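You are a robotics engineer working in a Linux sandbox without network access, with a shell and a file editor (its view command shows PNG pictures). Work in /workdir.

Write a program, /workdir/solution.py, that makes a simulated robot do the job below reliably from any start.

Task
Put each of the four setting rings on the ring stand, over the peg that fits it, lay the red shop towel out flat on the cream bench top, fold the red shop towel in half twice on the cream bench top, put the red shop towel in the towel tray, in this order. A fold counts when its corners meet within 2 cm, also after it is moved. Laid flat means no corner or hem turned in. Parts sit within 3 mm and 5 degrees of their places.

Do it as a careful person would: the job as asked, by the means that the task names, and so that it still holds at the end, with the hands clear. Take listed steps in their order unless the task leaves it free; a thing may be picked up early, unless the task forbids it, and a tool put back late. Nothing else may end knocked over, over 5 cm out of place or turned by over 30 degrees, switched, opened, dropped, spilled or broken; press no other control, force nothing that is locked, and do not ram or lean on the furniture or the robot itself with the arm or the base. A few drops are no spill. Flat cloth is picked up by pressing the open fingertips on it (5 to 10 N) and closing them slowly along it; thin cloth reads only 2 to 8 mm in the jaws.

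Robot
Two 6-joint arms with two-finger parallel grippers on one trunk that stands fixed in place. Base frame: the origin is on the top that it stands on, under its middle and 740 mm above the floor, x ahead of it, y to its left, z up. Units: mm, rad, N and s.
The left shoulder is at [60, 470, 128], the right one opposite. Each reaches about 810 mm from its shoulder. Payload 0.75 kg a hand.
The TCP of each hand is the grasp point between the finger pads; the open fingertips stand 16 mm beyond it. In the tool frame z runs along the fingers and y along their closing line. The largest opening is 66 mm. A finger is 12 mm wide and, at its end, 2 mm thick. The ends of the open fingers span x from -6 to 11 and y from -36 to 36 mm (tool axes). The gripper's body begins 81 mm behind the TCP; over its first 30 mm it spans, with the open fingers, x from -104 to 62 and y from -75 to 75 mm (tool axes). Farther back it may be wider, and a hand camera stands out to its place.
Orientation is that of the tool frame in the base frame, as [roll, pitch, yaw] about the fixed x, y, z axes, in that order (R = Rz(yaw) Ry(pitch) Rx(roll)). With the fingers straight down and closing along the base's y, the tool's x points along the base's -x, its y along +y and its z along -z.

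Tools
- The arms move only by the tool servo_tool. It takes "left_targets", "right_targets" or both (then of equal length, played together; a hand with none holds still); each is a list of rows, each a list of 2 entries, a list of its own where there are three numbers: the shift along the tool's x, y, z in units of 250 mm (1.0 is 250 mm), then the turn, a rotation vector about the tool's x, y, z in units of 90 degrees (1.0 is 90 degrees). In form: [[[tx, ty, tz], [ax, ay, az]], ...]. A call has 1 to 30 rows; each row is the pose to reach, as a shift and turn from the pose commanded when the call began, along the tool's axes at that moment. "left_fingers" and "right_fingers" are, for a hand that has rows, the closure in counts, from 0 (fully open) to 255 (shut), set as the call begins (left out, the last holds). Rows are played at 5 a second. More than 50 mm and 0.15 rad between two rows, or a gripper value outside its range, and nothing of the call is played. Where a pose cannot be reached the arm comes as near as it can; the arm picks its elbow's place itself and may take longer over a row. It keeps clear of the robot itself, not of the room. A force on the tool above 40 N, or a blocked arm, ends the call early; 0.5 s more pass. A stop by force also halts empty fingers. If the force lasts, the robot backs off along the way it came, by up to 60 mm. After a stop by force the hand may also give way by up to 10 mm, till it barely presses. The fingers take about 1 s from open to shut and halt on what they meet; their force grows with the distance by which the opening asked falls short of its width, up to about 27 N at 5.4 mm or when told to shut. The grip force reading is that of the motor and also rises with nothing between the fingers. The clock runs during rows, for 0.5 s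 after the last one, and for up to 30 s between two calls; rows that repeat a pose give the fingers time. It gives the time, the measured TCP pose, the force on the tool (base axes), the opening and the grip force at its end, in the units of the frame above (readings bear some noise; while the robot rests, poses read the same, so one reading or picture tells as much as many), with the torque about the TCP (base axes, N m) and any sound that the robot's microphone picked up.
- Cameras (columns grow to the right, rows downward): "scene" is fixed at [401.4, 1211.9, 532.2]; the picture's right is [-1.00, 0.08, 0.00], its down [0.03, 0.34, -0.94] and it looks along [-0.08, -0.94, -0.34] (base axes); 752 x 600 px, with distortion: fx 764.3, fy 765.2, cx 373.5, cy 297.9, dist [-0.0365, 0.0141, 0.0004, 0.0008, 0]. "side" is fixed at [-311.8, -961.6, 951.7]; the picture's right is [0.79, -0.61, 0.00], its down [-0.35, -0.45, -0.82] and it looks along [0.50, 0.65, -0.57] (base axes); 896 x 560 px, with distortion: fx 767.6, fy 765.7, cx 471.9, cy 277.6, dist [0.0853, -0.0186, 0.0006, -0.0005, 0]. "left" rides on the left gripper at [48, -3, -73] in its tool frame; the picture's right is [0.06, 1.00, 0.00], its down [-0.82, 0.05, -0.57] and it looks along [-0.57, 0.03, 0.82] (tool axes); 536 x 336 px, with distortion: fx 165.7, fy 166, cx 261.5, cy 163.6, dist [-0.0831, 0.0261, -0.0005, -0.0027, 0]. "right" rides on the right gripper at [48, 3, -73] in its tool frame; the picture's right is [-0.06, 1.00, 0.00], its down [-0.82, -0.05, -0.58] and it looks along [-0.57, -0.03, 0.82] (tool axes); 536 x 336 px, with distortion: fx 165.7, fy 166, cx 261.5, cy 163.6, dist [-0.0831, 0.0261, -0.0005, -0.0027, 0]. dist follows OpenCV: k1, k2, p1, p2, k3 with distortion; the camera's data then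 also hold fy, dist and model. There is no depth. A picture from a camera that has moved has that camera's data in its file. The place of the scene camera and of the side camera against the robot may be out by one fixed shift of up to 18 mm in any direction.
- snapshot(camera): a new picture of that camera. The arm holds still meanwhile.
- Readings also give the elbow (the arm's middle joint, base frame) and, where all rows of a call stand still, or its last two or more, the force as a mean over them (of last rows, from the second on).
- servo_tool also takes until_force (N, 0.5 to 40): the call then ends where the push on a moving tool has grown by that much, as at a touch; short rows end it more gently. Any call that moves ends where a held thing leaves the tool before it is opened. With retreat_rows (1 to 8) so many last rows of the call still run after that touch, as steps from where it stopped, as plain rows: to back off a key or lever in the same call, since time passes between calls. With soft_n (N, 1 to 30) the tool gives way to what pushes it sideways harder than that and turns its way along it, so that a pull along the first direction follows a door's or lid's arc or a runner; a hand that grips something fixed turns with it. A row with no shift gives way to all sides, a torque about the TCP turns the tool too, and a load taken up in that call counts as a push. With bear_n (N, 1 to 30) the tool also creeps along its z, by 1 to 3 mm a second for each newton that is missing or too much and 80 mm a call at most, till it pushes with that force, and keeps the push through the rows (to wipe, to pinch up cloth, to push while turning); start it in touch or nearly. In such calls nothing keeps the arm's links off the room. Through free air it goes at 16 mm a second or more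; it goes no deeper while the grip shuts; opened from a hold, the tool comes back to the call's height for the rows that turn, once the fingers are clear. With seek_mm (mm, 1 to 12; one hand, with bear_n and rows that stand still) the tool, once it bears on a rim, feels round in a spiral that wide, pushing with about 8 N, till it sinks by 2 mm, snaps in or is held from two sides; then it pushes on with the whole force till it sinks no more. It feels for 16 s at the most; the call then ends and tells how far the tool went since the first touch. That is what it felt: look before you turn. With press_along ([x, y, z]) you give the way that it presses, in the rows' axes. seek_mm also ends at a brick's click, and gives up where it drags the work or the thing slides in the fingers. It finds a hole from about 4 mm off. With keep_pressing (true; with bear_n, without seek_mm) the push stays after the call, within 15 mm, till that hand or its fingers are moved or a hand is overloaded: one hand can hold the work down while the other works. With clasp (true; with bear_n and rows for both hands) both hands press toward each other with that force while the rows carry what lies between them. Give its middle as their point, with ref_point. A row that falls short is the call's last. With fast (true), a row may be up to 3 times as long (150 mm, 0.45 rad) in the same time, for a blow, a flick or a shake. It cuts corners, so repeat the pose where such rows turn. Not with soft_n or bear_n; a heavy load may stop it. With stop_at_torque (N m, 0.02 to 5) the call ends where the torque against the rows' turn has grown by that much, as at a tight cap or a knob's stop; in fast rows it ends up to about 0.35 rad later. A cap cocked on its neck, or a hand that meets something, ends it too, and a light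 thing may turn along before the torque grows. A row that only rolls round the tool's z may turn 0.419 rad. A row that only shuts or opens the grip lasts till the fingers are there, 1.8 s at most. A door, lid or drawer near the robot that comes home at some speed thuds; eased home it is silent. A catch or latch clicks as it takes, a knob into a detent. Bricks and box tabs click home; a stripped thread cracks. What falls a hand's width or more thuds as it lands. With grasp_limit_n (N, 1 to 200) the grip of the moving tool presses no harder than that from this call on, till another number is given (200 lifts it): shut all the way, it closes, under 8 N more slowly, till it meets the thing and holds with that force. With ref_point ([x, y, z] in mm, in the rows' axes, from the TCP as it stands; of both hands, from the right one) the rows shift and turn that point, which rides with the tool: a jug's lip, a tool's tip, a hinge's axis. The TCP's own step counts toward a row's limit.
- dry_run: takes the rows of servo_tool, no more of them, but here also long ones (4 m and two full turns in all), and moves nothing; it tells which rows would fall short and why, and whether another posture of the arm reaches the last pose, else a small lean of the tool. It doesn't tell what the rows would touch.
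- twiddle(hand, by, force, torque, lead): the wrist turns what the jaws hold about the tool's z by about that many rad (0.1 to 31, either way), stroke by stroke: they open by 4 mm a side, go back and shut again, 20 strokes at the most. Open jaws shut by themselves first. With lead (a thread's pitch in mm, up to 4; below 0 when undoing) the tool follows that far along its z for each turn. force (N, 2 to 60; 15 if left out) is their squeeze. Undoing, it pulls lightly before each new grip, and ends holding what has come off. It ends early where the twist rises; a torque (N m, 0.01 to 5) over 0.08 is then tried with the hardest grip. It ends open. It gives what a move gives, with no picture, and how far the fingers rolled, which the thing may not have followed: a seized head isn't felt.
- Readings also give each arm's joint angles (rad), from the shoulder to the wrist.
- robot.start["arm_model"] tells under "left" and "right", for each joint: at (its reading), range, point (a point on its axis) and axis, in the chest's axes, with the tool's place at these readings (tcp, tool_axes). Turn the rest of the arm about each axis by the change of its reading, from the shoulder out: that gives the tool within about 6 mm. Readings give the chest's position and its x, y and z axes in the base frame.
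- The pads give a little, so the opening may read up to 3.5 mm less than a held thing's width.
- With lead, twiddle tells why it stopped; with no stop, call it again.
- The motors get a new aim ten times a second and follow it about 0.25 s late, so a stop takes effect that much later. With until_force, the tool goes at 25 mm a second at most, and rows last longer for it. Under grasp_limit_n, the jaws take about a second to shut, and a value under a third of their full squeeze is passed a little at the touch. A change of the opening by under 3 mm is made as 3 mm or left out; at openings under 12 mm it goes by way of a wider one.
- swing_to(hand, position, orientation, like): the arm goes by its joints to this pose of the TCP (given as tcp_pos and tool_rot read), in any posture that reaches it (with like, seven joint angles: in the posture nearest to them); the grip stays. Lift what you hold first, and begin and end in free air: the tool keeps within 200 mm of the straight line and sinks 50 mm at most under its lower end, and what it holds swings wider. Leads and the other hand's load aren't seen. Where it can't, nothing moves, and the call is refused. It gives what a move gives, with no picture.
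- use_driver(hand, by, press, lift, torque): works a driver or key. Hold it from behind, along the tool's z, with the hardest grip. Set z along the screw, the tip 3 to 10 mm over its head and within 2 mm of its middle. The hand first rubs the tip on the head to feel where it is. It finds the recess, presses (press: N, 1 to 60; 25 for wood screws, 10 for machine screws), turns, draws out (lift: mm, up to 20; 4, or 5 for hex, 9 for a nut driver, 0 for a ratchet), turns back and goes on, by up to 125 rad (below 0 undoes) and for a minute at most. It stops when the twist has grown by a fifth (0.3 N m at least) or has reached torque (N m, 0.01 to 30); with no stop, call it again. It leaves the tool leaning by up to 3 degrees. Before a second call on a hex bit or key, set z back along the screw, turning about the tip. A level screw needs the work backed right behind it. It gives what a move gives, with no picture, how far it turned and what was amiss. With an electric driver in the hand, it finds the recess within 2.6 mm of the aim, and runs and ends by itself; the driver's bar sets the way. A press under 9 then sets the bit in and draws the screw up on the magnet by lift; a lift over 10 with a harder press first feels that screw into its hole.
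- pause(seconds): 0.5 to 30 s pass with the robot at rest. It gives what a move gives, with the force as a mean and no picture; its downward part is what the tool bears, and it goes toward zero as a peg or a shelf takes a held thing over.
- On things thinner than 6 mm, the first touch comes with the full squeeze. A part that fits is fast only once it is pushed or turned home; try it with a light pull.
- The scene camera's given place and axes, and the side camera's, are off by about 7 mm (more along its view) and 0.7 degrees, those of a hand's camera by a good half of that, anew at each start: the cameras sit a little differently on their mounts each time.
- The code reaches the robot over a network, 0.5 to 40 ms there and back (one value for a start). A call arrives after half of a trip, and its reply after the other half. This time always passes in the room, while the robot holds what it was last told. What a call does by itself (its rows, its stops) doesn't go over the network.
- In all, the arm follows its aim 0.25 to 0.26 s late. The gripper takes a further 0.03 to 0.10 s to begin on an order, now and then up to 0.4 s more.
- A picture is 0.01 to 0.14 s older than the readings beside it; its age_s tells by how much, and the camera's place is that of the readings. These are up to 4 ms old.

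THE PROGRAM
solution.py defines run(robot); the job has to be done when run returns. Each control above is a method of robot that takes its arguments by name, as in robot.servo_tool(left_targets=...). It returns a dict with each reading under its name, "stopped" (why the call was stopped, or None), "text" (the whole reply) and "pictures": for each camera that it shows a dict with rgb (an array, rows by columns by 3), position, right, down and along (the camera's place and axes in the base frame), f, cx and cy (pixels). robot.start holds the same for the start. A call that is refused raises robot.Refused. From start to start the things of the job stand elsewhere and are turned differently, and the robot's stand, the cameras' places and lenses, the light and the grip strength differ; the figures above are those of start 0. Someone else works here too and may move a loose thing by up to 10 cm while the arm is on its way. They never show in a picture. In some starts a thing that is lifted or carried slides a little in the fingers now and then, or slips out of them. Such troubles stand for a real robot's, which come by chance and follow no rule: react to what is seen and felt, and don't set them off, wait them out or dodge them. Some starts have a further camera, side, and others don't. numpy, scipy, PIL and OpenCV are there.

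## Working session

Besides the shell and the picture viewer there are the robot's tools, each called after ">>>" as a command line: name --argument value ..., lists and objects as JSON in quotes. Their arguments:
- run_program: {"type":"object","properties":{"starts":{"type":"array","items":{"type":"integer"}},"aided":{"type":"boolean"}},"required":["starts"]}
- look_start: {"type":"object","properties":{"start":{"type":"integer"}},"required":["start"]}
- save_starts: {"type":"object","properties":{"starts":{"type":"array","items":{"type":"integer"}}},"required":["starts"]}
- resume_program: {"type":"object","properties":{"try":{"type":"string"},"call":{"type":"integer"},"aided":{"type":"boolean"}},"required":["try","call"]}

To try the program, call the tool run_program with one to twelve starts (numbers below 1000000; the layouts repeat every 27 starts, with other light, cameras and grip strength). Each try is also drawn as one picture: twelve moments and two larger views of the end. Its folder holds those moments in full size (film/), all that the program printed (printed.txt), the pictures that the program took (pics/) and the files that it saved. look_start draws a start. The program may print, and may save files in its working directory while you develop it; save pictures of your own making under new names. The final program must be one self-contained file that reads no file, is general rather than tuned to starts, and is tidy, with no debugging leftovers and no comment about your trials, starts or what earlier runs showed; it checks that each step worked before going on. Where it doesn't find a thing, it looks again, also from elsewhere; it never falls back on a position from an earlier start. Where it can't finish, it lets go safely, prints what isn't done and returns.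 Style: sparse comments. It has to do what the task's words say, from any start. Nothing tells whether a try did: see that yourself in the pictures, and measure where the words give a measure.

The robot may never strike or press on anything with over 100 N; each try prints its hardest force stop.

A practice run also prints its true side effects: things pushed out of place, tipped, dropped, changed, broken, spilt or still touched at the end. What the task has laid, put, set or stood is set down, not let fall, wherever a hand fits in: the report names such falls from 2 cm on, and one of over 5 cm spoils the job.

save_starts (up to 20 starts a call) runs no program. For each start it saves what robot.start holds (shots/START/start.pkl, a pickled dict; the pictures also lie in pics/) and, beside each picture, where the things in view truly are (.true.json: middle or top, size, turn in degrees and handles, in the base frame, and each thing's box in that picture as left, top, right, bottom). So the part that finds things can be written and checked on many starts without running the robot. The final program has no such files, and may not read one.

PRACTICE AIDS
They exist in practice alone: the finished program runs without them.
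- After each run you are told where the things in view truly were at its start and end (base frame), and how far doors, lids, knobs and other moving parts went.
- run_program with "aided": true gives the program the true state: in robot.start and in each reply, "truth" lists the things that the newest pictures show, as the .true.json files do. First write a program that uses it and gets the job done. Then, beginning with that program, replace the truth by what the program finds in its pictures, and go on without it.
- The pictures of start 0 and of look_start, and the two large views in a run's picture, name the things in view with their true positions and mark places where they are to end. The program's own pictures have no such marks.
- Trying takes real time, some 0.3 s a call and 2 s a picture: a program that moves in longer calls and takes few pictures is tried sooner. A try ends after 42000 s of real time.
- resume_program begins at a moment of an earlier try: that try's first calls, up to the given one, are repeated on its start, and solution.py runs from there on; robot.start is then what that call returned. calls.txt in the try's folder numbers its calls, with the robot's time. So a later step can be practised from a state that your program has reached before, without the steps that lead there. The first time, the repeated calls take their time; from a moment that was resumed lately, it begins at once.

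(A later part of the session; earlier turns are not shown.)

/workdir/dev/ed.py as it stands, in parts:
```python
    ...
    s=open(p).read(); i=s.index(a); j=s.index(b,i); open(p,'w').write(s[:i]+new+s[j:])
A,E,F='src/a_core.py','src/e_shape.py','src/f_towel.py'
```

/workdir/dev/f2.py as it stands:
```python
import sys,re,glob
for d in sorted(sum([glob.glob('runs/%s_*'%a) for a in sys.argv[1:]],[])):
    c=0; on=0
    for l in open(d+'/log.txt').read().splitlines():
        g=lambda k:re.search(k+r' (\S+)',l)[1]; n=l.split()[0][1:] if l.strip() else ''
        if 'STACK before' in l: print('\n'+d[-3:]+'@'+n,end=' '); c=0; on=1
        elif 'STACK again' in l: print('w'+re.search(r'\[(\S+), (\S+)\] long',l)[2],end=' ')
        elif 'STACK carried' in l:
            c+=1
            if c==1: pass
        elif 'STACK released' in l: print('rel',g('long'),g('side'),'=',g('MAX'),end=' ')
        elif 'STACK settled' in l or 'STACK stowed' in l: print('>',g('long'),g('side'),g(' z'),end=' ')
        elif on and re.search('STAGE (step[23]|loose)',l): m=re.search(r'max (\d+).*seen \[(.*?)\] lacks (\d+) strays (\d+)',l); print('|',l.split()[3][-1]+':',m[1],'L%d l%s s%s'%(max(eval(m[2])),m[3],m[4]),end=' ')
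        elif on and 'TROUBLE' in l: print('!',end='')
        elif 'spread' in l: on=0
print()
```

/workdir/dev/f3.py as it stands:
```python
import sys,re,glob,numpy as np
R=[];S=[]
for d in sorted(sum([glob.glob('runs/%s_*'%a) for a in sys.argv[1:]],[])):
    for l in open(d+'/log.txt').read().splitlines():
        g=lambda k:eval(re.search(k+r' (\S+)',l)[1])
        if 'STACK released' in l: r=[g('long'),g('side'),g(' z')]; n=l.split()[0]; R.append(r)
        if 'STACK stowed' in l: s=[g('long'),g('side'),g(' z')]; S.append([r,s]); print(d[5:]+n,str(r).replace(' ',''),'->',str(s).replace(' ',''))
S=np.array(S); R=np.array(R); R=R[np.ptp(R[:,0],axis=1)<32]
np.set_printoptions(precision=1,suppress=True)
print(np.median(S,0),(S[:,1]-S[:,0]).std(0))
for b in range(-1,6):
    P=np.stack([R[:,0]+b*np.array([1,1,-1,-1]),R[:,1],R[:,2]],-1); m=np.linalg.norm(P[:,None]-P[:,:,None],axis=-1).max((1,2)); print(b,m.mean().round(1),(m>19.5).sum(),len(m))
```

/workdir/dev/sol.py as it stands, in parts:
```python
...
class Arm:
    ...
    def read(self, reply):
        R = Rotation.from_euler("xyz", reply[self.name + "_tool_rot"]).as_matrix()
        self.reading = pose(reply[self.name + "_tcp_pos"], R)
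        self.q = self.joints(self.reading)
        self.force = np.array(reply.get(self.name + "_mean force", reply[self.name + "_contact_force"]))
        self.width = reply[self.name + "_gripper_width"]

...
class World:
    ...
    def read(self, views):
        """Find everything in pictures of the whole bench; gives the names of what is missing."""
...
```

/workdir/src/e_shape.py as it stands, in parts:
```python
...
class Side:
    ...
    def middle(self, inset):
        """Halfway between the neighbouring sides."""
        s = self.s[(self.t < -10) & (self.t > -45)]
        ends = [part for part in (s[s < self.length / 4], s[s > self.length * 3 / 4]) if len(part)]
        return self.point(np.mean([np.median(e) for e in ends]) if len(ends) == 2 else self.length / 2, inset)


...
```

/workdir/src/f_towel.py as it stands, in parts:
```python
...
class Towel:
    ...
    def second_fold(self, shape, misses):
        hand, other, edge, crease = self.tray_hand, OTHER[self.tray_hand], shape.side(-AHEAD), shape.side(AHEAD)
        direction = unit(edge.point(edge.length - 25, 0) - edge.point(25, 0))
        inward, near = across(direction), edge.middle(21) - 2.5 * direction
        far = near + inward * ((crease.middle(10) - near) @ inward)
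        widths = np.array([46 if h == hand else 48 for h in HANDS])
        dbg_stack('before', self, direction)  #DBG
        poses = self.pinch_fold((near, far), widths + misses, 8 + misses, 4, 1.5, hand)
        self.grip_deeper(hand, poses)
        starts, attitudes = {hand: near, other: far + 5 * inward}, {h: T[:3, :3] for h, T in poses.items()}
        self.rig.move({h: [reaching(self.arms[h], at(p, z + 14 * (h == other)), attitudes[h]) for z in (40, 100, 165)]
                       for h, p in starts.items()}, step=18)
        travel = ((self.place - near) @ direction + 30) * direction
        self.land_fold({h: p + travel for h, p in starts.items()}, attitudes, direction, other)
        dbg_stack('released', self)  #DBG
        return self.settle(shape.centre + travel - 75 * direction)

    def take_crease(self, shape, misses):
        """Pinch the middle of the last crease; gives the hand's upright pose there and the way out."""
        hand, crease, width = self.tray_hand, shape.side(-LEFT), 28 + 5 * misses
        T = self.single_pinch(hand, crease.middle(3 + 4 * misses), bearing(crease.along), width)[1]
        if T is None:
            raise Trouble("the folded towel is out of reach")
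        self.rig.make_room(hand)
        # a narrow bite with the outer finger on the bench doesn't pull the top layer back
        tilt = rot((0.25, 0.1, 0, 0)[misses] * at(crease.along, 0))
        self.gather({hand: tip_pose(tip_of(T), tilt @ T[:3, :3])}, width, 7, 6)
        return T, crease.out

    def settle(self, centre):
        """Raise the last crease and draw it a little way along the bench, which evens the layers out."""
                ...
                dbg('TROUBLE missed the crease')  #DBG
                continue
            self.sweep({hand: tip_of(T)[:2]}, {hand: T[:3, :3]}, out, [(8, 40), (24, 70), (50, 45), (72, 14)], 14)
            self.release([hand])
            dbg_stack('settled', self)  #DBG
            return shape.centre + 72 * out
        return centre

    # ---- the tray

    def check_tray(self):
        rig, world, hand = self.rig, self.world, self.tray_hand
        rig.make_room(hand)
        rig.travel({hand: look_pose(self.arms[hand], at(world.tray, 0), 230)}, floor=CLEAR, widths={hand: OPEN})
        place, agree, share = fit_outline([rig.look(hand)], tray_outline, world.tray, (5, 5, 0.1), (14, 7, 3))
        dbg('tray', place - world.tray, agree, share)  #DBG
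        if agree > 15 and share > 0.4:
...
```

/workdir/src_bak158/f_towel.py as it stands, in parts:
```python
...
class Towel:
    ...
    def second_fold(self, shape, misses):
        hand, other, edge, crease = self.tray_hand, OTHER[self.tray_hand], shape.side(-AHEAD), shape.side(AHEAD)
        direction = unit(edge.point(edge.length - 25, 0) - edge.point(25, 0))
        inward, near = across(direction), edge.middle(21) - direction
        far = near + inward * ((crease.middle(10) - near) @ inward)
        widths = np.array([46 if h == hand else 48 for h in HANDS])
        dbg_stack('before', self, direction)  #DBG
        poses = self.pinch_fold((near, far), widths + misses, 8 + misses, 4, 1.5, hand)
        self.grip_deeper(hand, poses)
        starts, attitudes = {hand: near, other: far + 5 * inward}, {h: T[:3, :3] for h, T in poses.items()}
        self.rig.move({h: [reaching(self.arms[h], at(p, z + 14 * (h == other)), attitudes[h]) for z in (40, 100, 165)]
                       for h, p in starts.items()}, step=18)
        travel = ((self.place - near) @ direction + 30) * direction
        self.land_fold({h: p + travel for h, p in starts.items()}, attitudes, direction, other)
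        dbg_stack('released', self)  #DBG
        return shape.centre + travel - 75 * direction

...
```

```bash
cd /workdir && python3 dev/f2.py 147 158 159; python3 dev/f3.py 147 158 159 | tail -12; grep -n "def dbg_stack" -A32 dev/dbg.py; grep -n "def dbg_stage" -A25 dev/dbg.py
```

```text
540@434 w3.7 rel [-13,-5,18,1] [-3,-2,6,-2] = 33 | 2: 33 L171 l15 s18 
540@567 w3.7 rel [-8,0,4,3] [1,5,-4,-3] = 13 | 2: 13 L158 l5 s4 > [1,1,2,-4] [1,4,-2,-3] [5,7,11,12] | 3: 10 L163 l4 s6 
541@602 w4.0 rel [-9,5,4,0] [-2,5,-1,-2] = 16 | 2: 16 L159 l5 s3 > [-4,3,2,-2] [0,4,-2,-1] [5,7,10,16] | 3: 11 L163 l2 s1 
542@437 w3.9 rel [-10,3,3,3] [5,0,-1,-3] = 16 | 2: 16 L157 l5 s3 > [-4,1,2,1] [3,-1,-1,-1] [5,6,8,11] | 3: 9 L164 l5 s3 
543@1257 w3.5 rel [-7,1,4,1] [-1,2,1,-1] = 11 | 2: 11 L157 l5 s3 > [-4,1,2,2] [-5,2,1,3] [5,7,8,13] | 3: 12 L162 l4 s2 
544@435 w3.6 rel [-7,6,2,0] [2,3,0,-4] = 13 | 2: 14 L158 l8 s3 > [-4,3,1,0] [1,2,-1,-2] [6,12,12,14] | 3: 9 L165 l4 s3 
545@1246 w4.1 rel [-9,2,7,1] [2,4,-2,-3] = 16 | 2: 17 L157 l4 s4 > [-5,2,3,1] [0,3,-2,0] [5,6,10,11] | 3: 10 L164 l4 s2 
546@1534 w4.2 rel [-8,2,7,-1] [4,1,-2,-4] = 15 | 2: 16 L159 l7 s5 > [-3,3,6,-5] [0,1,1,-2] [5,7,11,11] | 3: 11 L164 l4 s3 
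547@441 w3.5 rel [-7,0,4,3] [0,-1,3,-1] = 11 | 2: 12 L158 l3 s3 > [-4,-1,3,2] [-1,-2,3,0] [5,7,9,10] | 3: 9 L164 l5 s3 
548@394 !
548@408 w4.1 rel [-11,-14,18,7] [8,-17,12,-3] = 42 | 2: 43 L172 l22 s31 
548@932 w4.1 rel [-10,-2,9,3] [5,0,-3,-2] = 21 | 2: 21 L157 l3 s2 > [-6,-3,6,3] [2,-1,-1,1] [6,10,12,13] | 3: 14 L165 l4 s2 
549@574 w3.4 rel [-17,16,11,-10] [-4,12,1,-9] = 37 | 2: 37 L173 l15 s26 
549@849 w4.7 rel [-19,4,9,6] [19,-8,-8,-3] = 40 | 2: 40 L158 l7 s4 > [-3,1,2,-1] [7,-4,-4,1] [5,5,9,15] | 3: 12 L165 l9 s7 
551@1366 w3.6 rel [-12,1,13,-2] [-2,7,4,-9] = 26 | 2: 26 L166 l17 s16 
551@1759 w3.9 rel [-8,-3,8,3] [-1,-5,5,1] = 18 | 2: 25 L165 l8 s5 > [-3,5,3,-6] [-5,-2,12,-4] [6,9,31,13] | 3: 31 L171 l10 s8 
552@620 w4.0 rel [-3,4,7,-7] [5,2,1,-7] = 16 | 2: 18 L159 l8 s6 > [-1,4,4,-6] [3,1,1,-5] [5,7,8,17] | 3: 15 L163 l7 s3 
523@493 w3.6 rel [-7,0,7,0] [1,0,2,-3] = 14 | 2: 14 L158 l6 s4 > [-2,0,3,-1] [1,-1,1,-2] [8,10,11,17] | 3: 10 L163 l3 s2 
526@233 w3.6 rel [-7,1,4,1] [3,-7,3,0] = 13 | 2: 13 L163 l13 s13 
526@393 !
526@407 w4.0 rel [-13,-3,11,5] [-4,-3,5,2] = 27 | 2: 27 L163 l12 s11 > [-7,-5,7,5] [-5,-5,4,5] [5,6,10,11] | 3: 18 L165 l10 s8 
534@369 w3.5 rel [-15,11,9,-4] [-4,10,2,-7] = 30 | 2: 30 L167 l11 s13 
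534@562 w2.4 rel [-18,16,20,-18] [-27,37,37,-48] = 93 | 2: 93 L209 l41 s308 
550@405 !
550@419 !
550@433 !
550@447 w5.1 rel [-9,3,6,0] [4,-7,0,2] = 16 | 2: 28 L160 l7 s6 > [-4,1,3,1] [-4,-3,3,5] [10,13,15,25] | 3: 18 L162 l6 s2 
553@359 w4.6 rel [-7,4,5,-1] [-3,0,1,1] = 13 | 2: 15 L156 l5 s4 > [-5,2,3,-1] [-4,-1,0,4] [5,6,7,19] | 3: 17 L163 l7 s4 
561@497 w4.2 rel [-13,-12,20,4] [7,-7,7,-6] = 35 | 2: 36 L165 l20 s21 
577@270 w3.3 rel [-14,-3,9,7] [-1,-1,3,-1] = 23 | 2: 24 L159 l8 s3 > [-1,2,0,-1] [-1,1,1,-1] [5,6,9,19] | 3: 14 L165 l6 s4 
577@655 w3.7 rel [-11,6,6,-1] [-1,2,6,-6] = 18 | 2: 18 L162 l11 s9 > [-4,2,3,0] [0,0,4,-4] [8,11,12,15] | 3: 10 L164 l6 s3 
580@256 w4.0 rel [-9,4,6,0] [-1,5,0,-4] = 15 | 2: 15 L158 l5 s3 > [-5,1,3,1] [-1,3,-2,1] [5,6,8,10] | 3: 9 L163 l3 s2 
580@514 w4.0 rel [-8,2,4,2] [3,-1,0,-2] = 12 | 2: 14 L160 l6 s3 > [-3,1,3,-1] [1,-1,0,-1] [5,7,8,20] | 3: 15 L162 l4 s2 
604@460 w2.1 rel [-23,-1,30,-7] [-33,26,36,-28] = 87 | 2: 87 L180 l28 s100 
607@274 w4.5 rel [-9,2,6,1] [3,-3,1,-2] = 15 | 2: 16 L159 l5 s3 > [-5,0,3,2] [1,-3,2,1] [5,7,10,11] | 3: 9 L162 l3 s2 
607@589 w3.9 rel [-11,4,8,0] [1,5,-1,-5] = 19 | 2: 19 L159 l5 s3 > [-8,4,4,-1] [-1,5,-2,-2] [5,5,6,9] | 3: 13 L165 l2 s2 
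615@313 w3.8 rel [-7,7,6,-5] [1,4,1,-5] = 14 | 2: 20 L157 l7 s4 > [-3,3,3,-3] [1,2,-1,-3] [5,6,9,18] | 3: 14 L164 l4 s2 
615@564 !
615@578 w3.8 rel [-7,5,6,-3] [1,4,1,-6] = 13 | 2: 16 L168 l13 s13 
631@315 w3.8 rel [-6,-2,4,5] [11,-8,-1,-1] = 19 | e: 20 L155 l4 s3 > [-5,-2,4,4] [11,-8,-1,-1] [1,3,3,7] | 2: 19 L156 l4 s3 > [-2,-1,1,2] [2,-5,0,2] [5,8,9,14] | 3: 10 L162 l4 s3 
634@298 w3.6 rel [-7,-1,11,-2] [1,-1,2,-1] = 18 | e: 18 L165 l5 s4 > [-7,-1,12,-4] [0,-2,2,0] [1,3,5,8] | 2: 20 L171 l7 s4 
642@306 w3.8 rel [-13,-5,20,-1] [-3,-4,10,-3] = 35 | e: 35 L163 l19 s20 > [-14,-6,21,-2] [-2,-3,8,-2] [2,6,4,6] | 2: 36 L168 l19 s22 
658@296 w4.0 rel [-12,6,4,1] [-4,4,1,-1] = 20 | e: 20 L161 l7 s7 > [-12,7,6,-1] [-3,3,1,0] [1,1,2,7] | 2: 19 L160 l7 s4 > [-6,2,4,-1] [0,1,-1,1] [5,6,8,11] | 3: 10 L167 l5 s4 
658@536 w4.7 rel [-10,6,5,0] [5,2,-4,-4] = 17 | e: 18 L158 l7 s6 > [-8,7,7,-5] [4,2,-4,-2] [1,1,3,9] | 2: 17 L164 l8 s5 > [-9,8,8,-7] [1,4,-2,-2] [5,5,7,14] | 3: 18 L176 l7 s3 
661@505 w4.0 rel [-11,1,7,3] [1,2,-2,0] = 18 | e: 18 L159 l5 s4 > [-10,2,7,2] [1,2,-3,0] [1,1,3,8] | 2: 18 L159 l4 s4 > [-4,-1,3,1] [2,1,-3,1] [5,7,8,13] | 3: 9 L163 l4 s2 
669@230 !
669@244 w4.5 rel [-6,6,3,-2] [-3,-1,7,-3] = 13 | e: 19 L160 l8 s4 > [-6,5,4,-2] [-2,-2,6,-2] [1,3,15,12] | 2: 19 L161 l7 s3 > [-5,3,2,1] [-2,-2,5,0] [5,8,15,16] | 3: 14 L165 l4 s3 
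669@526 w3.6 rel [-11,2,9,0] [-4,7,2,-5] = 21 | e: 21 L159 l8 s6 > [-10,3,8,-1] [-4,6,2,-4] [1,4,6,7] | 2: 20 L160 l7 s5 > [-9,3,5,0] [-3,4,1,-2] [5,9,11,11] | 3: 16 L167 l5 s4 
685@252 w3.7 rel [-10,-6,10,6] [0,-5,7,-3] = 21 | e: 21 L163 l11 s15 > [-9,-5,10,3] [0,-5,8,-3] [1,3,1,9] | 2: 21 L164 l12 s16 
685@478 w3.8 rel [-9,11,2,-5] [1,2,3,-6] = 20 | e: 21 L164 l13 s22 | 2: 21 L164 l13 s21 
688@232 !
688@246 w4.2 rel [-9,2,4,3] [-5,-4,6,3] = 18 | e: 18 L159 l4 s4 > [-9,2,5,3] [-5,-4,6,4] [1,3,4,8] | 2: 18 L159 l4 s4 > [-7,0,4,3] [-4,-4,5,3] [5,7,8,12] | 3: 15 L163 l5 s3 
688@581 w3.5 rel [-6,6,1,0] [2,2,-6,1] = 12 | e: 12 L162 l7 s5 > [-7,5,1,0] [2,3,-6,1] [1,1,4,11] | 2: 12 L163 l7 s5 > [-5,4,2,0] [1,3,-5,1] [5,6,8,14] | 3: 10 L164 l5 s3 
712@310 w3.9 rel [-2,6,-1,-3] [3,4,-4,-3] = 11 | e: 15 L163 l8 s5 > [-2,7,-1,-4] [3,4,-4,-2] [2,3,6,15] | 2: 17 L163 l9 s6 > [-2,4,0,-2] [1,4,-4,0] [5,6,10,20] | 3: 15 L164 l4 s3 
715@231 w3.7 rel [-7,0,7,0] [1,-2,6,-4] = 15 | e: 15 L160 l7 s3 > [-6,0,6,0] [1,-3,6,-4] [1,3,4,10] | 2: 13 L162 l6 s4 > [-4,0,3,2] [1,-3,4,-1] [5,7,8,13] | 3: 10 L162 l2 s4 
 [[-4.  2.  3.  0.]
  [ 0.  1.  0.  0.]
  [ 5.  7.  9. 13.]]] [[3.2 2.5 2.3 3.1]
 [3.1 1.8 2.  1.7]
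 [0.9 0.9 2.4 2.6]]
-1 20.3 19 41
0 19.0 15 41
1 18.0 13 41
2 17.4 13 41
3 17.1 12 41
4 17.3 13 41
5 18.0 13 41
120:def dbg_stack(tag,T,d=None):
121-    if d is not None:
122-        P=corners(); k=np.argsort(P[:,1]); lo=lambda j:sorted(j,key=lambda k:STATE.get('flatx',-P[:,2])[k]); (rn,rf),(ln,lf)=lo(k[:2]),lo(k[2:]); STATE['o']=[rn,rf,lf,ln]; STATE['d']=d
123-    elif tag!='carried': STATE['robot'].snapshot(camera='right')
124-    if 'o' not in STATE: return
125-    d=STATE['d']; C=corners()[STATE['o']]; a=C[:,:2]@d; b=C[:,:2]@np.array([-d[1],d[0]])
126-    dbg('STACK',tag,[x.width for x in T.arms.values()],'long',I(a.mean()-a),'side',I(b-b.mean()),'z',I(C[:,2]),'MAX %.0f'%np.linalg.norm(C[:,None,:2]-C[:,:2],axis=-1).max())
127-_stage=dbg_stage
128-def dbg_stage(T,what,shape):
129-    if what=='flat': STATE['flatx']=corners()[:,0]
130-    _stage(T,what,shape)
131-
132-def dbg_curl(T,h,corner,out):
133-    if STATE.get('curlpics',1): dbg_hand('n',h,np.r_[corner-20*out,5],70,2)
100:def dbg_stage(T,what,shape):
101-    C=corners(); D=np.linalg.norm(C[:,None]-C[None],axis=-1); L,a,b=shape.measure()
102-    dbg('STAGE',what,'near',np.sort(D,1)[:,1].round().astype(int).tolist(),'max %.0f'%D.max(),'open',(truth('red shop towel') or {}).get('lies_open'),'| seen',L.round().astype(int).tolist(),'lacks %.0f strays %.0f area %.3f'%(a,b,shape.area),'|',C.astype(int).tolist()); dbg_keep(T,what)
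103-def dbg_end(world,rings,undone):
104-    dbg('END',undone,None if rings.home is None else world.stand-rings.home,time.strftime('%H:%M:%S'))
105-def dbg_hand(what,cam,point,half=60,k=3):
106-    r=STATE['robot'].snapshot(camera=cam); p=r['pictures'][cam]; c=np.array(point,float)-p['position']; c=np.array([c@p['right'],c@p['down'],c@p['along']])
107-    u,v=cv2.projectPoints(c[None],np.zeros(3),np.zeros(3),np.array([[p['f'],0,p['cx']],[0,p['f'],p['cy']],[0,0,1.]]),np.array(p['dist']))[0][0,0].clip(0,[535,335]).astype(int)
108-    show(what,cv2.resize(cv2.copyMakeBorder(p['rgb'],half,half,half,half,0)[v:v+2*half,u:u+2*half],None,fx=k,fy=k,interpolation=cv2.INTER_CUBIC)); dbg('  '+what,corners().astype(int).tolist())
109-def cstate(shape):
110-    C=corners(); B=shape.box(); out=[]
111-    for c in C:
112-        b=B[np.linalg.norm(B-c[:2],axis=1).argmin()]; d=np.linalg.norm(b-c[:2])
113-        out.append((b,'B' if c[2]>3 and (d>11 or c[2]>9) else 'A' if d>13 else '.',int(d),int(c[2])))
114-    return out
115-def cstr(S): return ' '.join('%s%d/%d'%s[1:] for s in S)
116-def dbg_blunt(shape):
117-    b=shape.blunt(); dbg('CORNERS',*['%s%d/%d'%s[1:]+'/%.0f'%b[np.linalg.norm(shape.corners-s[0],axis=1).argmin()] for s in cstate(shape)])
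118-
119-def I(v): return str(np.round(v).astype(int).tolist()).replace(' ','')
120-def dbg_stack(tag,T,d=None):
121-    if d is not None:
122-        P=corners(); k=np.argsort(P[:,1]); lo=lambda j:sorted(j,key=lambda k:STATE.get('flatx',-P[:,2])[k]); (rn,rf),(ln,lf)=lo(k[:2]),lo(k[2:]); STATE['o']=[rn,rf,lf,ln]; STATE['d']=d
123-    elif tag!='carried': STATE['robot'].snapshot(camera='right')
124-    if 'o' not in STATE: return
125-    d=STATE['d']; C=corners()[STATE['o']]; a=C[:,:2]@d; b=C[:,:2]@np.array([-d[1],d[0]])
--
128:def dbg_stage(T,what,shape):
129-    if what=='flat': STATE['flatx']=corners()[:,0]
130-    _stage(T,what,shape)
131-
132-def dbg_curl(T,h,corner,out):
133-    if STATE.get('curlpics',1): dbg_hand('n',h,np.r_[corner-20*out,5],70,2)
```

```bash
cd /workdir && cp -r src src_bak159 && cat dev/ed.py && python3 - <<'EOF'
import re
p='src/f_towel.py'; s=open(p).read()
a=s.index("    def take_crease(self"); b=s.index("    # ---- the tray")
s=s[:a]+s[b:]
s=s.replace("return self.settle(shape.centre + travel - 75 * direction)","return shape.centre + travel - 75 * direction")
s=s.replace("edge.middle(21) - 2.5 * direction","edge.middle(21) - 4 * direction")
open(p,'w').write(s)
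EOF
diff src_bak158/f_towel.py src/f_towel.py; diff src_bak158/e_shape.py src/e_shape.py
```

```text
def sub(p,pairs):
    s=open(p).read()
    for a,b in pairs:
        assert s.count(a)==1,(s.count(a),a); s=s.replace(a,b)
    open(p,'w').write(s)
def cut(p,a,b,new):
    s=open(p).read(); i=s.index(a); j=s.index(b,i); open(p,'w').write(s[:i]+new+s[j:])
A,E,F='src/a_core.py','src/e_shape.py','src/f_towel.py'
496,500c496,502
<         self.rig.grip({hand: 30}, rows=2)
<         self.rig.move({hand: shifted(poses[hand], 10 * UP)}, step=8)
<         self.rig.grip({hand: 0}, rows=2)
<         dbg_stack('again', self)  #DBG
<         [self.rig.look(h) for h in HANDS]  #DBG
---
>         for width, height in ((30, 10), (38, 3)):
>             self.rig.grip({hand: width}, rows=2)
>             self.rig.move({hand: shifted(poses[hand], height * UP)}, step=8)
>             self.rig.grip({hand: 0}, rows=2)
>             dbg_stack('again', self)  #DBG
>             if self.arms[hand].width > 2.75:
>                 break
528c530
<         inward, near = across(direction), edge.middle(21) - direction
---
>         inward, near = across(direction), edge.middle(21) - 4 * direction
562,571c564,567
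<         hand, tray, crease, width = self.tray_hand, self.world.tray, shape.side(-LEFT), 28 + 5 * misses
<         T = self.single_pinch(hand, crease.middle(3 + 4 * misses), bearing(crease.along), width)[1]
<         if T is None:
<             raise Trouble("the folded towel is out of reach")
<         # a narrow bite with the outer finger on the bench doesn't pull the top layer back
<         first = tip_of(T)[:2]
<         self.gather({hand: tip_pose(at(first, 0), rot((0.25, 0.1, 0, 0)[misses] * at(crease.along, 0)) @ T[:3, :3])}, width, 7, 6)
<         dbg_snap('pinched')  #DBG
<         direction = max(way(tray[2] + np.arange(4) * np.pi / 2), key=lambda d: d @ crease.out)
<         R = rot_z(bearing(direction) - bearing(crease.out)) @ attitude(bearing(-T[:2, 0]))
---
>         T, out = self.take_crease(shape, misses)
>         hand, tray, first = self.tray_hand, self.world.tray, tip_of(T)[:2]
>         direction = max(way(tray[2] + np.arange(4) * np.pi / 2), key=lambda d: d @ out)
>         R = rot_z(bearing(direction) - bearing(out)) @ attitude(bearing(-T[:2, 0]))
88c88
<     def is_folded(self, folds):
---
>     def is_folded(self, folds, slack=0.0):
92c92,93
<         return np.all((np.sort(lengths) > low) & (np.sort(lengths) < high)) and max(lacks, strays) < (11, 12.5, 12.5)[folds]
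---
>         faults = np.r_[low - np.sort(lengths), np.sort(lengths) - high, max(lacks, strays) - (12.5 if folds else 11)]
>         return faults.max() < slack
```

```bash
cd /workdir && cat src/a_core.py
```

```text
"""Rings onto their pegs, then spread, fold and stow the shop towel."""
import itertools

import cv2
import numpy as np
from scipy.optimize import least_squares
from scipy.spatial.transform import Rotation

cv2.setNumThreads(1)

HANDS = ("left", "right")
JOINTS = [0, 1, 3, 4, 5, 6]
UP = np.array([0.0, 0.0, 1.0])
OPEN = 66.0
TIP = 16.0
CLEAR = 125.0


class Trouble(Exception):
    """A step did not work out."""


class Lost(Trouble):
    """A thing is not where it was."""


class Missed(Trouble):
    """The fingers shut on nothing."""


class Refusal(Trouble):
    """The robot would not make a move."""


# ---------------------------------------------------------------- geometry

def rot(v):
    return cv2.Rodrigues(np.asarray(v, float))[0]


def rot_y(a):
    c, s = np.cos(a), np.sin(a)
    return np.array([[c, 0, s], [0, 1, 0], [-s, 0, c]])


def rot_z(a):
    c, s = np.cos(a), np.sin(a)
    return np.array([[c, -s, 0], [s, c, 0], [0, 0, 1]])


def turn_of(R):
    return Rotation.from_matrix(R).as_rotvec()


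def pose(p, R):
    T = np.eye(4)
    T[:3, :3], T[:3, 3] = R, p
    return T


def invert(T):
    return pose(-T[:3, :3].T @ T[:3, 3], T[:3, :3].T)


def carry(T, points):
    return np.asarray(points, float) @ T[:3, :3].T + T[:3, 3]


def shifted(T, d):
    return pose(T[:3, 3] + d, T[:3, :3])


def blend(A, B, t):
    R = A[:3, :3] @ rot(t * turn_of(A[:3, :3].T @ B[:3, :3]))
    return pose(A[:3, 3] + t * (B[:3, 3] - A[:3, 3]), R)


def gap(A, B):
    """Distance and angle between two poses."""
    c = (np.sum(A[:3, :3] * B[:3, :3]) - 1) / 2
    return norm(A[:3, 3] - B[:3, 3]), np.arccos(np.clip(c, -1, 1))


def norm(v):
    return np.linalg.norm(v, axis=-1)


def unit(v):
    v = np.asarray(v, float)
    return v / np.maximum(norm(v), 1e-9)[..., None]


def way(a):
    return np.stack([np.cos(a), np.sin(a)], -1)


def bearing(v):
    return np.arctan2(v[..., 1], v[..., 0])


def wrap(a):
    return (a + np.pi) % (2 * np.pi) - np.pi


def across(v):
    return np.stack([-v[..., 1], v[..., 0]], -1)


def at(xy, z):
    xy = np.asarray(xy, float)[..., :2]
    return np.concatenate([xy, np.broadcast_to(z, xy.shape[:-1])[..., None]], -1)


def frame(place):
    """The pose of a thing that stands at (x, y, turn)."""
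    return pose(at(place, 0.0), rot_z(place[2]))


def compass(n):
    return way(np.arange(n) * 2 * np.pi / n)


def attitude(heading, lean=0.0, toward=None):
    """Fingers down, camera facing `heading`, fingers leaning by `lean` to `toward`."""
    toward = heading if toward is None else toward
    return rot_z(toward) @ rot_y(-lean) @ rot_z(heading - toward) @ np.diag([-1.0, 1.0, -1.0])


# ---------------------------------------------------------------- arms

class Arm:
    """Kinematics of one arm, its calibration and what it was last told."""

    def __init__(self, name, start):
        model = start["arm_model"][name]
        points = np.array(model["point"])[JOINTS]
        q = np.array(model["at"])[JOINTS]
        self.name = name
        self.limits = np.array(model["range"])[JOINTS]
        self.sign = np.sign(model["axis"][0][2])
        self.shoulder = points[1] + start["chest position"]
        self.upper = (rot_z(self.sign * q[0]) @ rot_y(q[1])).T @ (points[2] - points[1]) * [1, 0, 1]
        self.fore = norm(points[4] - points[2])
        self.hand = norm(np.array(model["tcp"]) - points[4])
        self.rest = pose(self.shoulder * [1, 1, 0] + [260, 0, 280], attitude(0.0))
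        self.offset = np.zeros(6)
        self.mount_given = None
        self.mount_error = np.eye(4)
        self.read(start)
        self.forget_command()

    def read(self, reply):
        R = Rotation.from_euler("xyz", reply[self.name + "_tool_rot"]).as_matrix()
        self.reading = pose(reply[self.name + "_tcp_pos"], R)
        self.q = self.joints(self.reading)
        self.force = np.array(reply.get(self.name + "_mean force", reply[self.name + "_contact_force"]))
        self.width = reply[self.name + "_gripper_width"]

    def forget_command(self):
        self.command = self.q - (self.play(self.q, 1) + self.play(self.q, -1)) / 2
        self.in_step = False

    def strayed(self):
        lag = self.q - self.command
        return np.any(lag < self.play(self.q, 1) - 0.06) or np.any(lag > self.play(self.q, -1) + 0.06)

    def tool(self, q):
        base = rot_z(self.sign * q[0])
        elbow = base @ rot_y(q[1] + q[2])
        R = elbow @ rot_z(self.sign * q[3]) @ rot_y(q[4]) @ rot_z(self.sign * q[5])
        p = self.shoulder + base @ rot_y(q[1]) @ self.upper + elbow[:, 2] * self.fore + R[:, 2] * self.hand
        return pose(p, R)

    def joints(self, T):
        w = T[:3, 3] - self.hand * T[:3, 2] - self.shoulder
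        a, b, d = norm(self.upper), self.fore, norm(w)
        crank = np.arctan2(self.upper[0], self.upper[2])
        bend = np.arccos(np.clip((d * d - a * a - b * b) / (2 * a * b), -1, 1))
        slope = np.arctan2(np.hypot(w[0], w[1]), w[2]) - np.arctan2(b * np.sin(bend), a + b * np.cos(bend))
        swing = np.arctan2(w[1], w[0])
        R = (rot_z(swing) @ rot_y(slope + bend)).T @ T[:3, :3]
        roll, pitch = np.arctan2(R[1, 2], R[0, 2]), np.arccos(np.clip(R[2, 2], -1, 1))
        spin = np.arctan2(R[2, 1], -R[2, 0])
        if abs(roll) > 2.0 and pitch < 0.8:
            roll, pitch, spin = wrap(roll + np.pi), -pitch, wrap(spin + np.pi)
        return np.array([self.sign * swing, slope - crank, bend + crank, self.sign * roll, pitch, self.sign * spin])

    def stretch(self, T):
        return norm(T[:3, 3] - self.hand * T[:3, 2] - self.shoulder)

    def reaches(self, T, stretch=586.0):
        if not 170 < self.stretch(T) < stretch:
            return False
        q, margin = self.joints(T) - self.offset, np.array([0.1, 0.05, 0.1, 0.1, 0.08, 0.18])
        inside = np.all(q > self.limits[:, 0] + margin) and np.all(q < self.limits[:, 1] - margin)
        return bool(inside and q[4] > 0.15 and abs(q[3]) < 1.9)

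    def can_follow(self, route):
        """Whether all poses are in reach, without a joint having to swing round between them."""
        q = np.array([self.joints(T) for T in route])
        return all(self.reaches(T, 600) for T in route[1:]) and np.abs(np.diff(q, axis=0)).max() < 2.0

    def play(self, q, direction):
        """How far each joint stays off its command after moving that way."""
        out = norm((rot_y(q[1]) @ self.upper + rot_y(q[1] + q[2])[:, 2] * self.fore)[:1])
        rising = np.array([-3.0, 2.0, -1.0, -3.0, -4.0, -4.0])
        falling = np.array([3.0, 0.085 * out, 16.0, 3.0, 4.0, 4.0])
        return np.where(np.asarray(direction) > 0, rising, falling) / 1000

    @property
    def true(self):
        return self.tool(self.q + self.offset)

    @property
    def mount(self):
        return self.mount_given @ self.mount_error

    def outward(self, p):
        return bearing(np.asarray(p, float)[:2] - self.shoulder[:2])

    def span(self, p):
        return norm(np.asarray(p, float)[..., :2] - self.shoulder[:2])


class Rig:
    """Moves and pictures, all in calibrated poses."""

    def __init__(self, robot):
        self.robot = robot
        self.arms = {h: Arm(h, robot.start) for h in HANDS}
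        self.stopped, self.time = None, 0.0
        for h, arm in self.arms.items():
            arm.mount_given = invert(arm.reading) @ View(robot.start["pictures"][h]).T

    def call(self, tool, **arguments):
        try:
            reply = getattr(self.robot, tool)(**arguments)
        except self.robot.Refused as refusal:
            raise Refusal(str(refusal))
        for arm in self.arms.values():
            arm.read(reply)
        self.stopped, self.time = reply["stopped"], reply["time"]
        return reply

    def pause(self, seconds=0.5):
        self.call("pause", seconds=seconds)

    def look(self, hand):
        view = View(self.robot.snapshot(camera=hand)["pictures"][hand])
        view.arm = arm = self.arms[hand]
        view.q = arm.joints(view.T @ invert(arm.mount_given))
        view.width = arm.width
        view.place()
        dbg_view(view)  #DBG
        return view

    def send(self, paths, widths=None, **options):
        """Play joint commands as rows."""
        rows = max(len(p) for p in paths.values())
        paths = {h: list(p) + [p[-1]] * (rows - len(p)) for h, p in paths.items()}
        for first in range(0, rows, 30):
            arguments = dict(options)
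            for h, path in paths.items():
                arm = self.arms[h]
                back = invert(arm.tool(arm.command))
                steps = [back @ arm.tool(q) for q in path[first:first + 30]]
                arguments[h + "_targets"] = [
                    [(D[:3, 3] / 250).tolist(), (turn_of(D[:3, :3]) / (np.pi / 2)).tolist()] for D in steps]
                if widths and h in widths:
                    arguments[h + "_fingers"] = int(round(255 * (1 - np.clip(widths[h] / OPEN, 0, 1))))
            self.call("servo_tool", **arguments)
            for h, path in paths.items():
                self.arms[h].command = path[first:first + 30][-1]
                dbg_stray(self.arms[h], options)  #DBG
                if self.stopped or "bear_n" in options or self.arms[h].strayed():
                    self.arms[h].forget_command()
            if self.stopped:
                raise Trouble(self.stopped)

    def follow(self, paths, rest=1, **options):
        """Follow true joint paths, leading each joint by its play."""
        commands = {}
        for h, path in paths.items():
            arm = self.arms[h]
            last, lag, commands[h] = arm.q, arm.q - arm.command, []
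            for q in path:
                q = q - arm.offset
                step = q - last
                if np.abs(step).max() > 1.0:
                    raise Refusal("the wrist can't follow that way")
                room = np.minimum(4 * np.abs(step), 0.02)
                lag = lag + np.clip(arm.play(q, step) - lag, -room, room)
                commands[h].append(q - lag)
                last = q
            commands[h] += commands[h][-1:] * rest
        self.send(self.within_row_limits(commands, 3.1 if options.get("fast") else 1), **options)

    def within_row_limits(self, commands, pace=1):
        rows = max(len(p) for p in commands.values())
        paths = {h: [self.arms[h].command] + p + p[-1:] * (rows - len(p)) for h, p in commands.items()}
        out = {h: [] for h in paths}
        for k in range(rows):
            gaps = [gap(self.arms[h].tool(p[k]), self.arms[h].tool(p[k + 1])) for h, p in paths.items()]
            n = int(max(max(d / 47, a / 0.14) for d, a in gaps) / pace) + 1
            for h, p in paths.items():
                out[h] += [p[k] + (p[k + 1] - p[k]) * (i + 1) / n for i in range(n)]
        return out

    def move(self, goals, step=30.0, **options):
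        """Straight moves through one pose or a list of poses a hand, the hands in time."""
        goals = {h: [self.arms[h].true] + (g if isinstance(g, list) else [g]) for h, g in goals.items()}
        paths = {h: [] for h in goals}
        for k in range(len(next(iter(goals.values()))) - 1):
            gaps = [gap(g[k], g[k + 1]) for g in goals.values()]
            n = int(max(max(d / step, a / 0.11) for d, a in gaps)) + 1
            for h, g in goals.items():
                paths[h] += [self.arms[h].joints(blend(g[k], g[k + 1], (i + 1) / n)) for i in range(n)]
        self.follow(paths, **options)

    def travel(self, goals, floor=0.0, step=42.0, **options):
        """Go by the joints, rising to `floor` first and coming down from it last."""
        routes = {}
        for h, goal in goals.items():
            arm = self.arms[h]
            routes[h] = [arm.true, self.raised(arm, arm.true, floor), self.raised(arm, goal, floor), goal]
        if not all(self.arms[h].in_step for h in goals):
            self.move({h: r[1] for h, r in routes.items()})
            for h in goals:
                self.get_in_step(h)
                routes[h][0] = routes[h][1] = self.arms[h].true
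        paths = {h: [] for h in goals}
        for k in range(3):
            ends = {h: [self.arms[h].joints(T) for T in r[k:k + 2]] for h, r in routes.items()}
            size = max(max(gap(r[k], r[k + 1])[0] / step, np.abs(ends[h][1] - ends[h][0]).max() / 0.125)
                       for h, r in routes.items())
            n = int(np.ceil(size - 0.05))
            for h, (a, b) in ends.items():
                for i in range(n):
                    t = (i + 1) / n
                    on_line = self.arms[h].joints(blend(routes[h][k], routes[h][k + 1], t))
                    paths[h].append(a + (b - a) * t if k == 1 else on_line)
        if not next(iter(paths.values())):
            paths = {h: [self.arms[h].joints(goal)] for h, goal in goals.items()}
        self.follow(paths, **options)

    @staticmethod
    def raised(arm, T, z):
        """The pose lifted to height z, drawn toward the shoulder as far as reach demands."""
        if T[2, 3] >= z:
            return T
        T = pose(at(T[:3, 3], z), T[:3, :3])
        for _ in range(40):
            if arm.stretch(T) < 598:
                break
            T = shifted(T, -5 * at(way(arm.outward(T[:3, 3])), 0))
        return T

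    def get_in_step(self, hand, goal=None):
        """Rows count from the commanded pose, which only an absolute move makes known."""
        arm = self.arms[hand]
        if goal is None and arm.in_step:
            return
        q = arm.command
        if goal is not None:
            q = arm.joints(goal) - arm.offset
            q = q - arm.play(q, q - arm.q)
        T = arm.tool(q)
        try:
            self.call("swing_to", hand=hand, position=T[:3, 3].tolist(), like=np.insert(q, 2, 0.0).tolist(),
                      orientation=Rotation.from_matrix(T[:3, :3]).as_euler("xyz").tolist())
        except Refusal:
            dbg('swing refused')  #DBG
            return None if goal is None else self.move({hand: goal}, step=10)
        arm.command, arm.in_step = q, True
        if self.stopped:
            arm.forget_command()
            raise Trouble(self.stopped)

    def creep(self, hand, goals):
        """Go through close-set poses one call each, learning the joints' play on the way."""
        arm, joint, extra = self.arms[hand], np.arange(6), np.zeros((2, 6))
        for goal in goals:
            q = arm.joints(goal) - arm.offset
            step = q - arm.q
            moving, side = np.abs(step) * [450, 450, 380, 200, 200, 60] > 0.25, (step > 0).astype(int)
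            lag, expected = arm.q - arm.command, arm.play(q, step)
            command = np.where(moving, q - expected - extra[side, joint], arm.command)
            n = int(gap(arm.true, goal)[0] / 6) + 1
            first = arm.command + np.where(moving, lag - expected - extra[side, joint], 0) * 0.7
            rows = [first + (command - first) * (k + 1) / n for k in range(n)]
            self.send(self.within_row_limits({hand: rows + rows[-1:]}))
            extra[side, joint] = np.where(moving, arm.q - arm.command - expected, extra[side, joint])
            dbg('    creep', arm.true[:3, 3] - goal[:3, 3], np.degrees(gap(arm.true, goal)[1]), 'F', arm.force)  #DBG

    def grip(self, widths, rows=5, **options):
        self.send({h: [self.arms[h].command] * rows for h in widths}, widths, **options)

    def press(self, hand, force, rows=4, wiggle=0.0, twist=0.0):
        """Bear straight down, circling and twisting a little if asked."""
        arm = self.arms[hand]
        T, t = arm.tool(arm.command), np.linspace(0, 1, rows)
        circle = way(5 * np.pi * t) * np.minimum(1, 3 * np.minimum(t, 1 - t))[:, None]
        path = [arm.joints(pose(T[:3, 3] + at(wiggle * d, 0), rot_z(twist * d[0]) @ T[:3, :3])) for d in circle]
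        self.send({hand: path}, bear_n=force, press_along=(-T[2, :3]).tolist())

    def make_room(self, hand):
        """Send the other arm to its resting place."""
        for h, arm in self.arms.items():
            if h != hand and gap(arm.true, arm.rest)[0] > 40:
                self.travel({h: arm.rest}, floor=CLEAR, rest=0)


# ---------------------------------------------------------------- pictures

class View:
    """One picture with its camera."""

    def __init__(self, picture):
        self.rgb = np.ascontiguousarray(picture["rgb"])
        self.K = np.array([[picture["f"], 0, picture["cx"]],
                           [0, picture.get("fy", picture["f"]), picture["cy"]], [0, 0, 1.0]])
        self.dist = np.array(picture.get("dist", np.zeros(5)), float)
        u, _, v = np.linalg.svd(np.array([picture["right"], picture["down"], picture["along"]], float).T)
        self.T = pose(picture["position"], u @ v)
        self.arm = self.q = self.width = self.tool = self.bench = None

    def place(self):
        self.tool = self.arm.tool(self.q + self.arm.offset)
        self.T = self.tool @ self.arm.mount

    @property
    def eye(self):
        return self.T[:3, 3]

    def project(self, points):
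        c = (np.asarray(points, np.float32) - self.eye.astype(np.float32)) @ self.T[:3, :3].astype(np.float32)
        z = np.maximum(c[..., 2], 1e-3)
        x, y = c[..., 0] / z, c[..., 1] / z
        lost = (x * x + y * y > 6) | (z < 1)
        x, y = np.where(lost, 0, x), np.where(lost, 0, y)
        r = x * x + y * y
        k1, k2, p1, p2, k3 = self.dist.tolist()
        g = 1 + r * (k1 + r * (k2 + r * k3))
        u = (x * g + 2 * p1 * x * y + p2 * (r + 2 * x * x)) * float(self.K[0, 0]) + float(self.K[0, 2])
        v = (y * g + p1 * (r + 2 * y * y) + 2 * p2 * x * y) * float(self.K[1, 1]) + float(self.K[1, 2])
        return np.stack([np.where(lost, -999, u), np.where(lost, -999, v)], -1)

    def rays(self, pixels):
        pixels = np.asarray(pixels, float)
        n = cv2.undistortPointsIter(pixels.reshape(-1, 1, 2), self.K, self.dist, None, None, (3, 20, 1e-6))
        return at(n.reshape(pixels.shape), 1.0) @ self.T[:3, :3].T

    def hit(self, pixels, z=0.0):
        d = self.rays(pixels)
        return self.eye + d * ((z - self.eye[2]) / np.minimum(d[..., 2], -1e-3))[..., None]

    def sample(self, image, points, outside=0):
        uv = self.project(points)
        flat = uv if uv.ndim == 3 else uv.reshape(1, -1, 2)
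        out = cv2.remap(image, flat, None, cv2.INTER_LINEAR, borderValue=(outside,) * 4)
        return out.reshape(uv.shape[:-1] + image.shape[2:])

    def grain(self, points):
        """Size on the bench of one pixel, in mm."""
        depth = np.abs((points - self.eye) @ self.T[:3, 2])
        return depth / self.K[0, 0] * np.sqrt(depth / self.eye[2])

    def tones(self, blur=0.7):
        """Log brightness, redness and blueness against the bench's own colour."""
        log = np.log(cv2.GaussianBlur(self.rgb.astype(np.float32), (0, 0), blur) + 6)
        tone = np.stack([log.mean(2), log[..., 0] - log[..., 1], log[..., 2] - log[..., 1]], -1)
        if self.bench is None:
            t = tone[::4, ::4].reshape(-1, 3)
            h, w = tone.shape[:2]
            p = self.hit(np.stack(np.meshgrid(np.arange(0, w, 4), np.arange(0, h, 4)), -1).reshape(-1, 2))
            pale = (np.abs(t[:, 1]) < 0.25) & (np.abs(t[:, 2] + 0.15) < 0.35) & (t[:, 0] > np.log(60))
            near = pale & (p[:, 0] > 0) & (p[:, 0] < 660) & (np.abs(p[:, 1]) < 530)
            chosen = t[near] if near.sum() > 100 else t[pale] if pale.any() else t
            self.bench = np.median(chosen, 0)
        return tone - self.bench

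    def unhidden(self, blur=0.7):
        """The tones, unknown where the robot hides the scene."""
        tone = self.tones(blur)
        light, red, blue = np.moveaxis(self.tones(1.3), -1, 0)
        dark = (np.abs(red) < 0.2) & (np.abs(blue) < 0.35) & ((light < -1.25) | (light < -0.6) & (blue > 0.045))
        labels = cv2.connectedComponents(dark.astype(np.uint8))[1]
        rim = np.unique(np.r_[labels[0], labels[-1], labels[:, 0], labels[:, -1]])
        tone[grow(grow(np.isin(labels, rim[rim > 0]), 6), -3)] = np.nan
        return tone

    def cover(self, points):
        """Mask of the hull of some points in the picture."""
        hull = cv2.convexHull(np.round(self.project(points)).astype(np.int32).reshape(-1, 2))
        return cv2.fillConvexPoly(np.zeros(self.rgb.shape[:2], np.uint8), hull, 1) > 0


class Grid:
    """A regular raster over the bench; rows run along x and columns along y."""

    def __init__(self, low, high, cell):
        self.low, self.cell = np.array(low, float), cell
        axes = [np.arange(a, b, cell, dtype=np.float32) for a, b in zip(low, high)]
        self.xy = np.stack(np.meshgrid(*axes, indexing="ij"), -1)
        self.shape = self.xy.shape[:2]

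    def points(self, z=0.0):
        return at(self.xy, z).astype(np.float32)

    def place(self, index):
        return self.low + np.asarray(index, float) * self.cell

    def value(self, image, xy, outside=0):
        index = ((np.asarray(xy)[..., 1::-1] - self.low[::-1]) / self.cell).astype(np.float32)
        flat = index if index.ndim == 3 else index.reshape(1, -1, 2)
        out = cv2.remap(np.asarray(image, np.float32), flat, None, cv2.INTER_LINEAR, borderValue=(outside,) * 4)
        return out.reshape(index.shape[:-1] + image.shape[2:])

    def polygon(self, corners):
        mask = np.zeros(self.shape, np.uint8)
        index = (np.asarray(corners)[:, 1::-1] - self.low[::-1]) / self.cell
        return cv2.fillPoly(mask, [np.round(index * 16).astype(np.int32)], 1, shift=4) > 0


def blur(image, sigma):
    return cv2.GaussianBlur(np.asarray(image, np.float32), (0, 0), sigma)


def grow(mask, radius):
    """Dilate, or erode for a negative radius."""
    disc = cv2.getStructuringElement(cv2.MORPH_ELLIPSE, (2 * abs(radius) + 1,) * 2)
    return (cv2.dilate if radius > 0 else cv2.erode)(mask.astype(np.uint8), disc) > 0


def largest(mask):
    n, labels, stats, _ = cv2.connectedComponentsWithStats(mask.astype(np.uint8))
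    return labels == 1 + np.argmax(stats[1:, cv2.CC_STAT_AREA]) if n > 1 else mask
```

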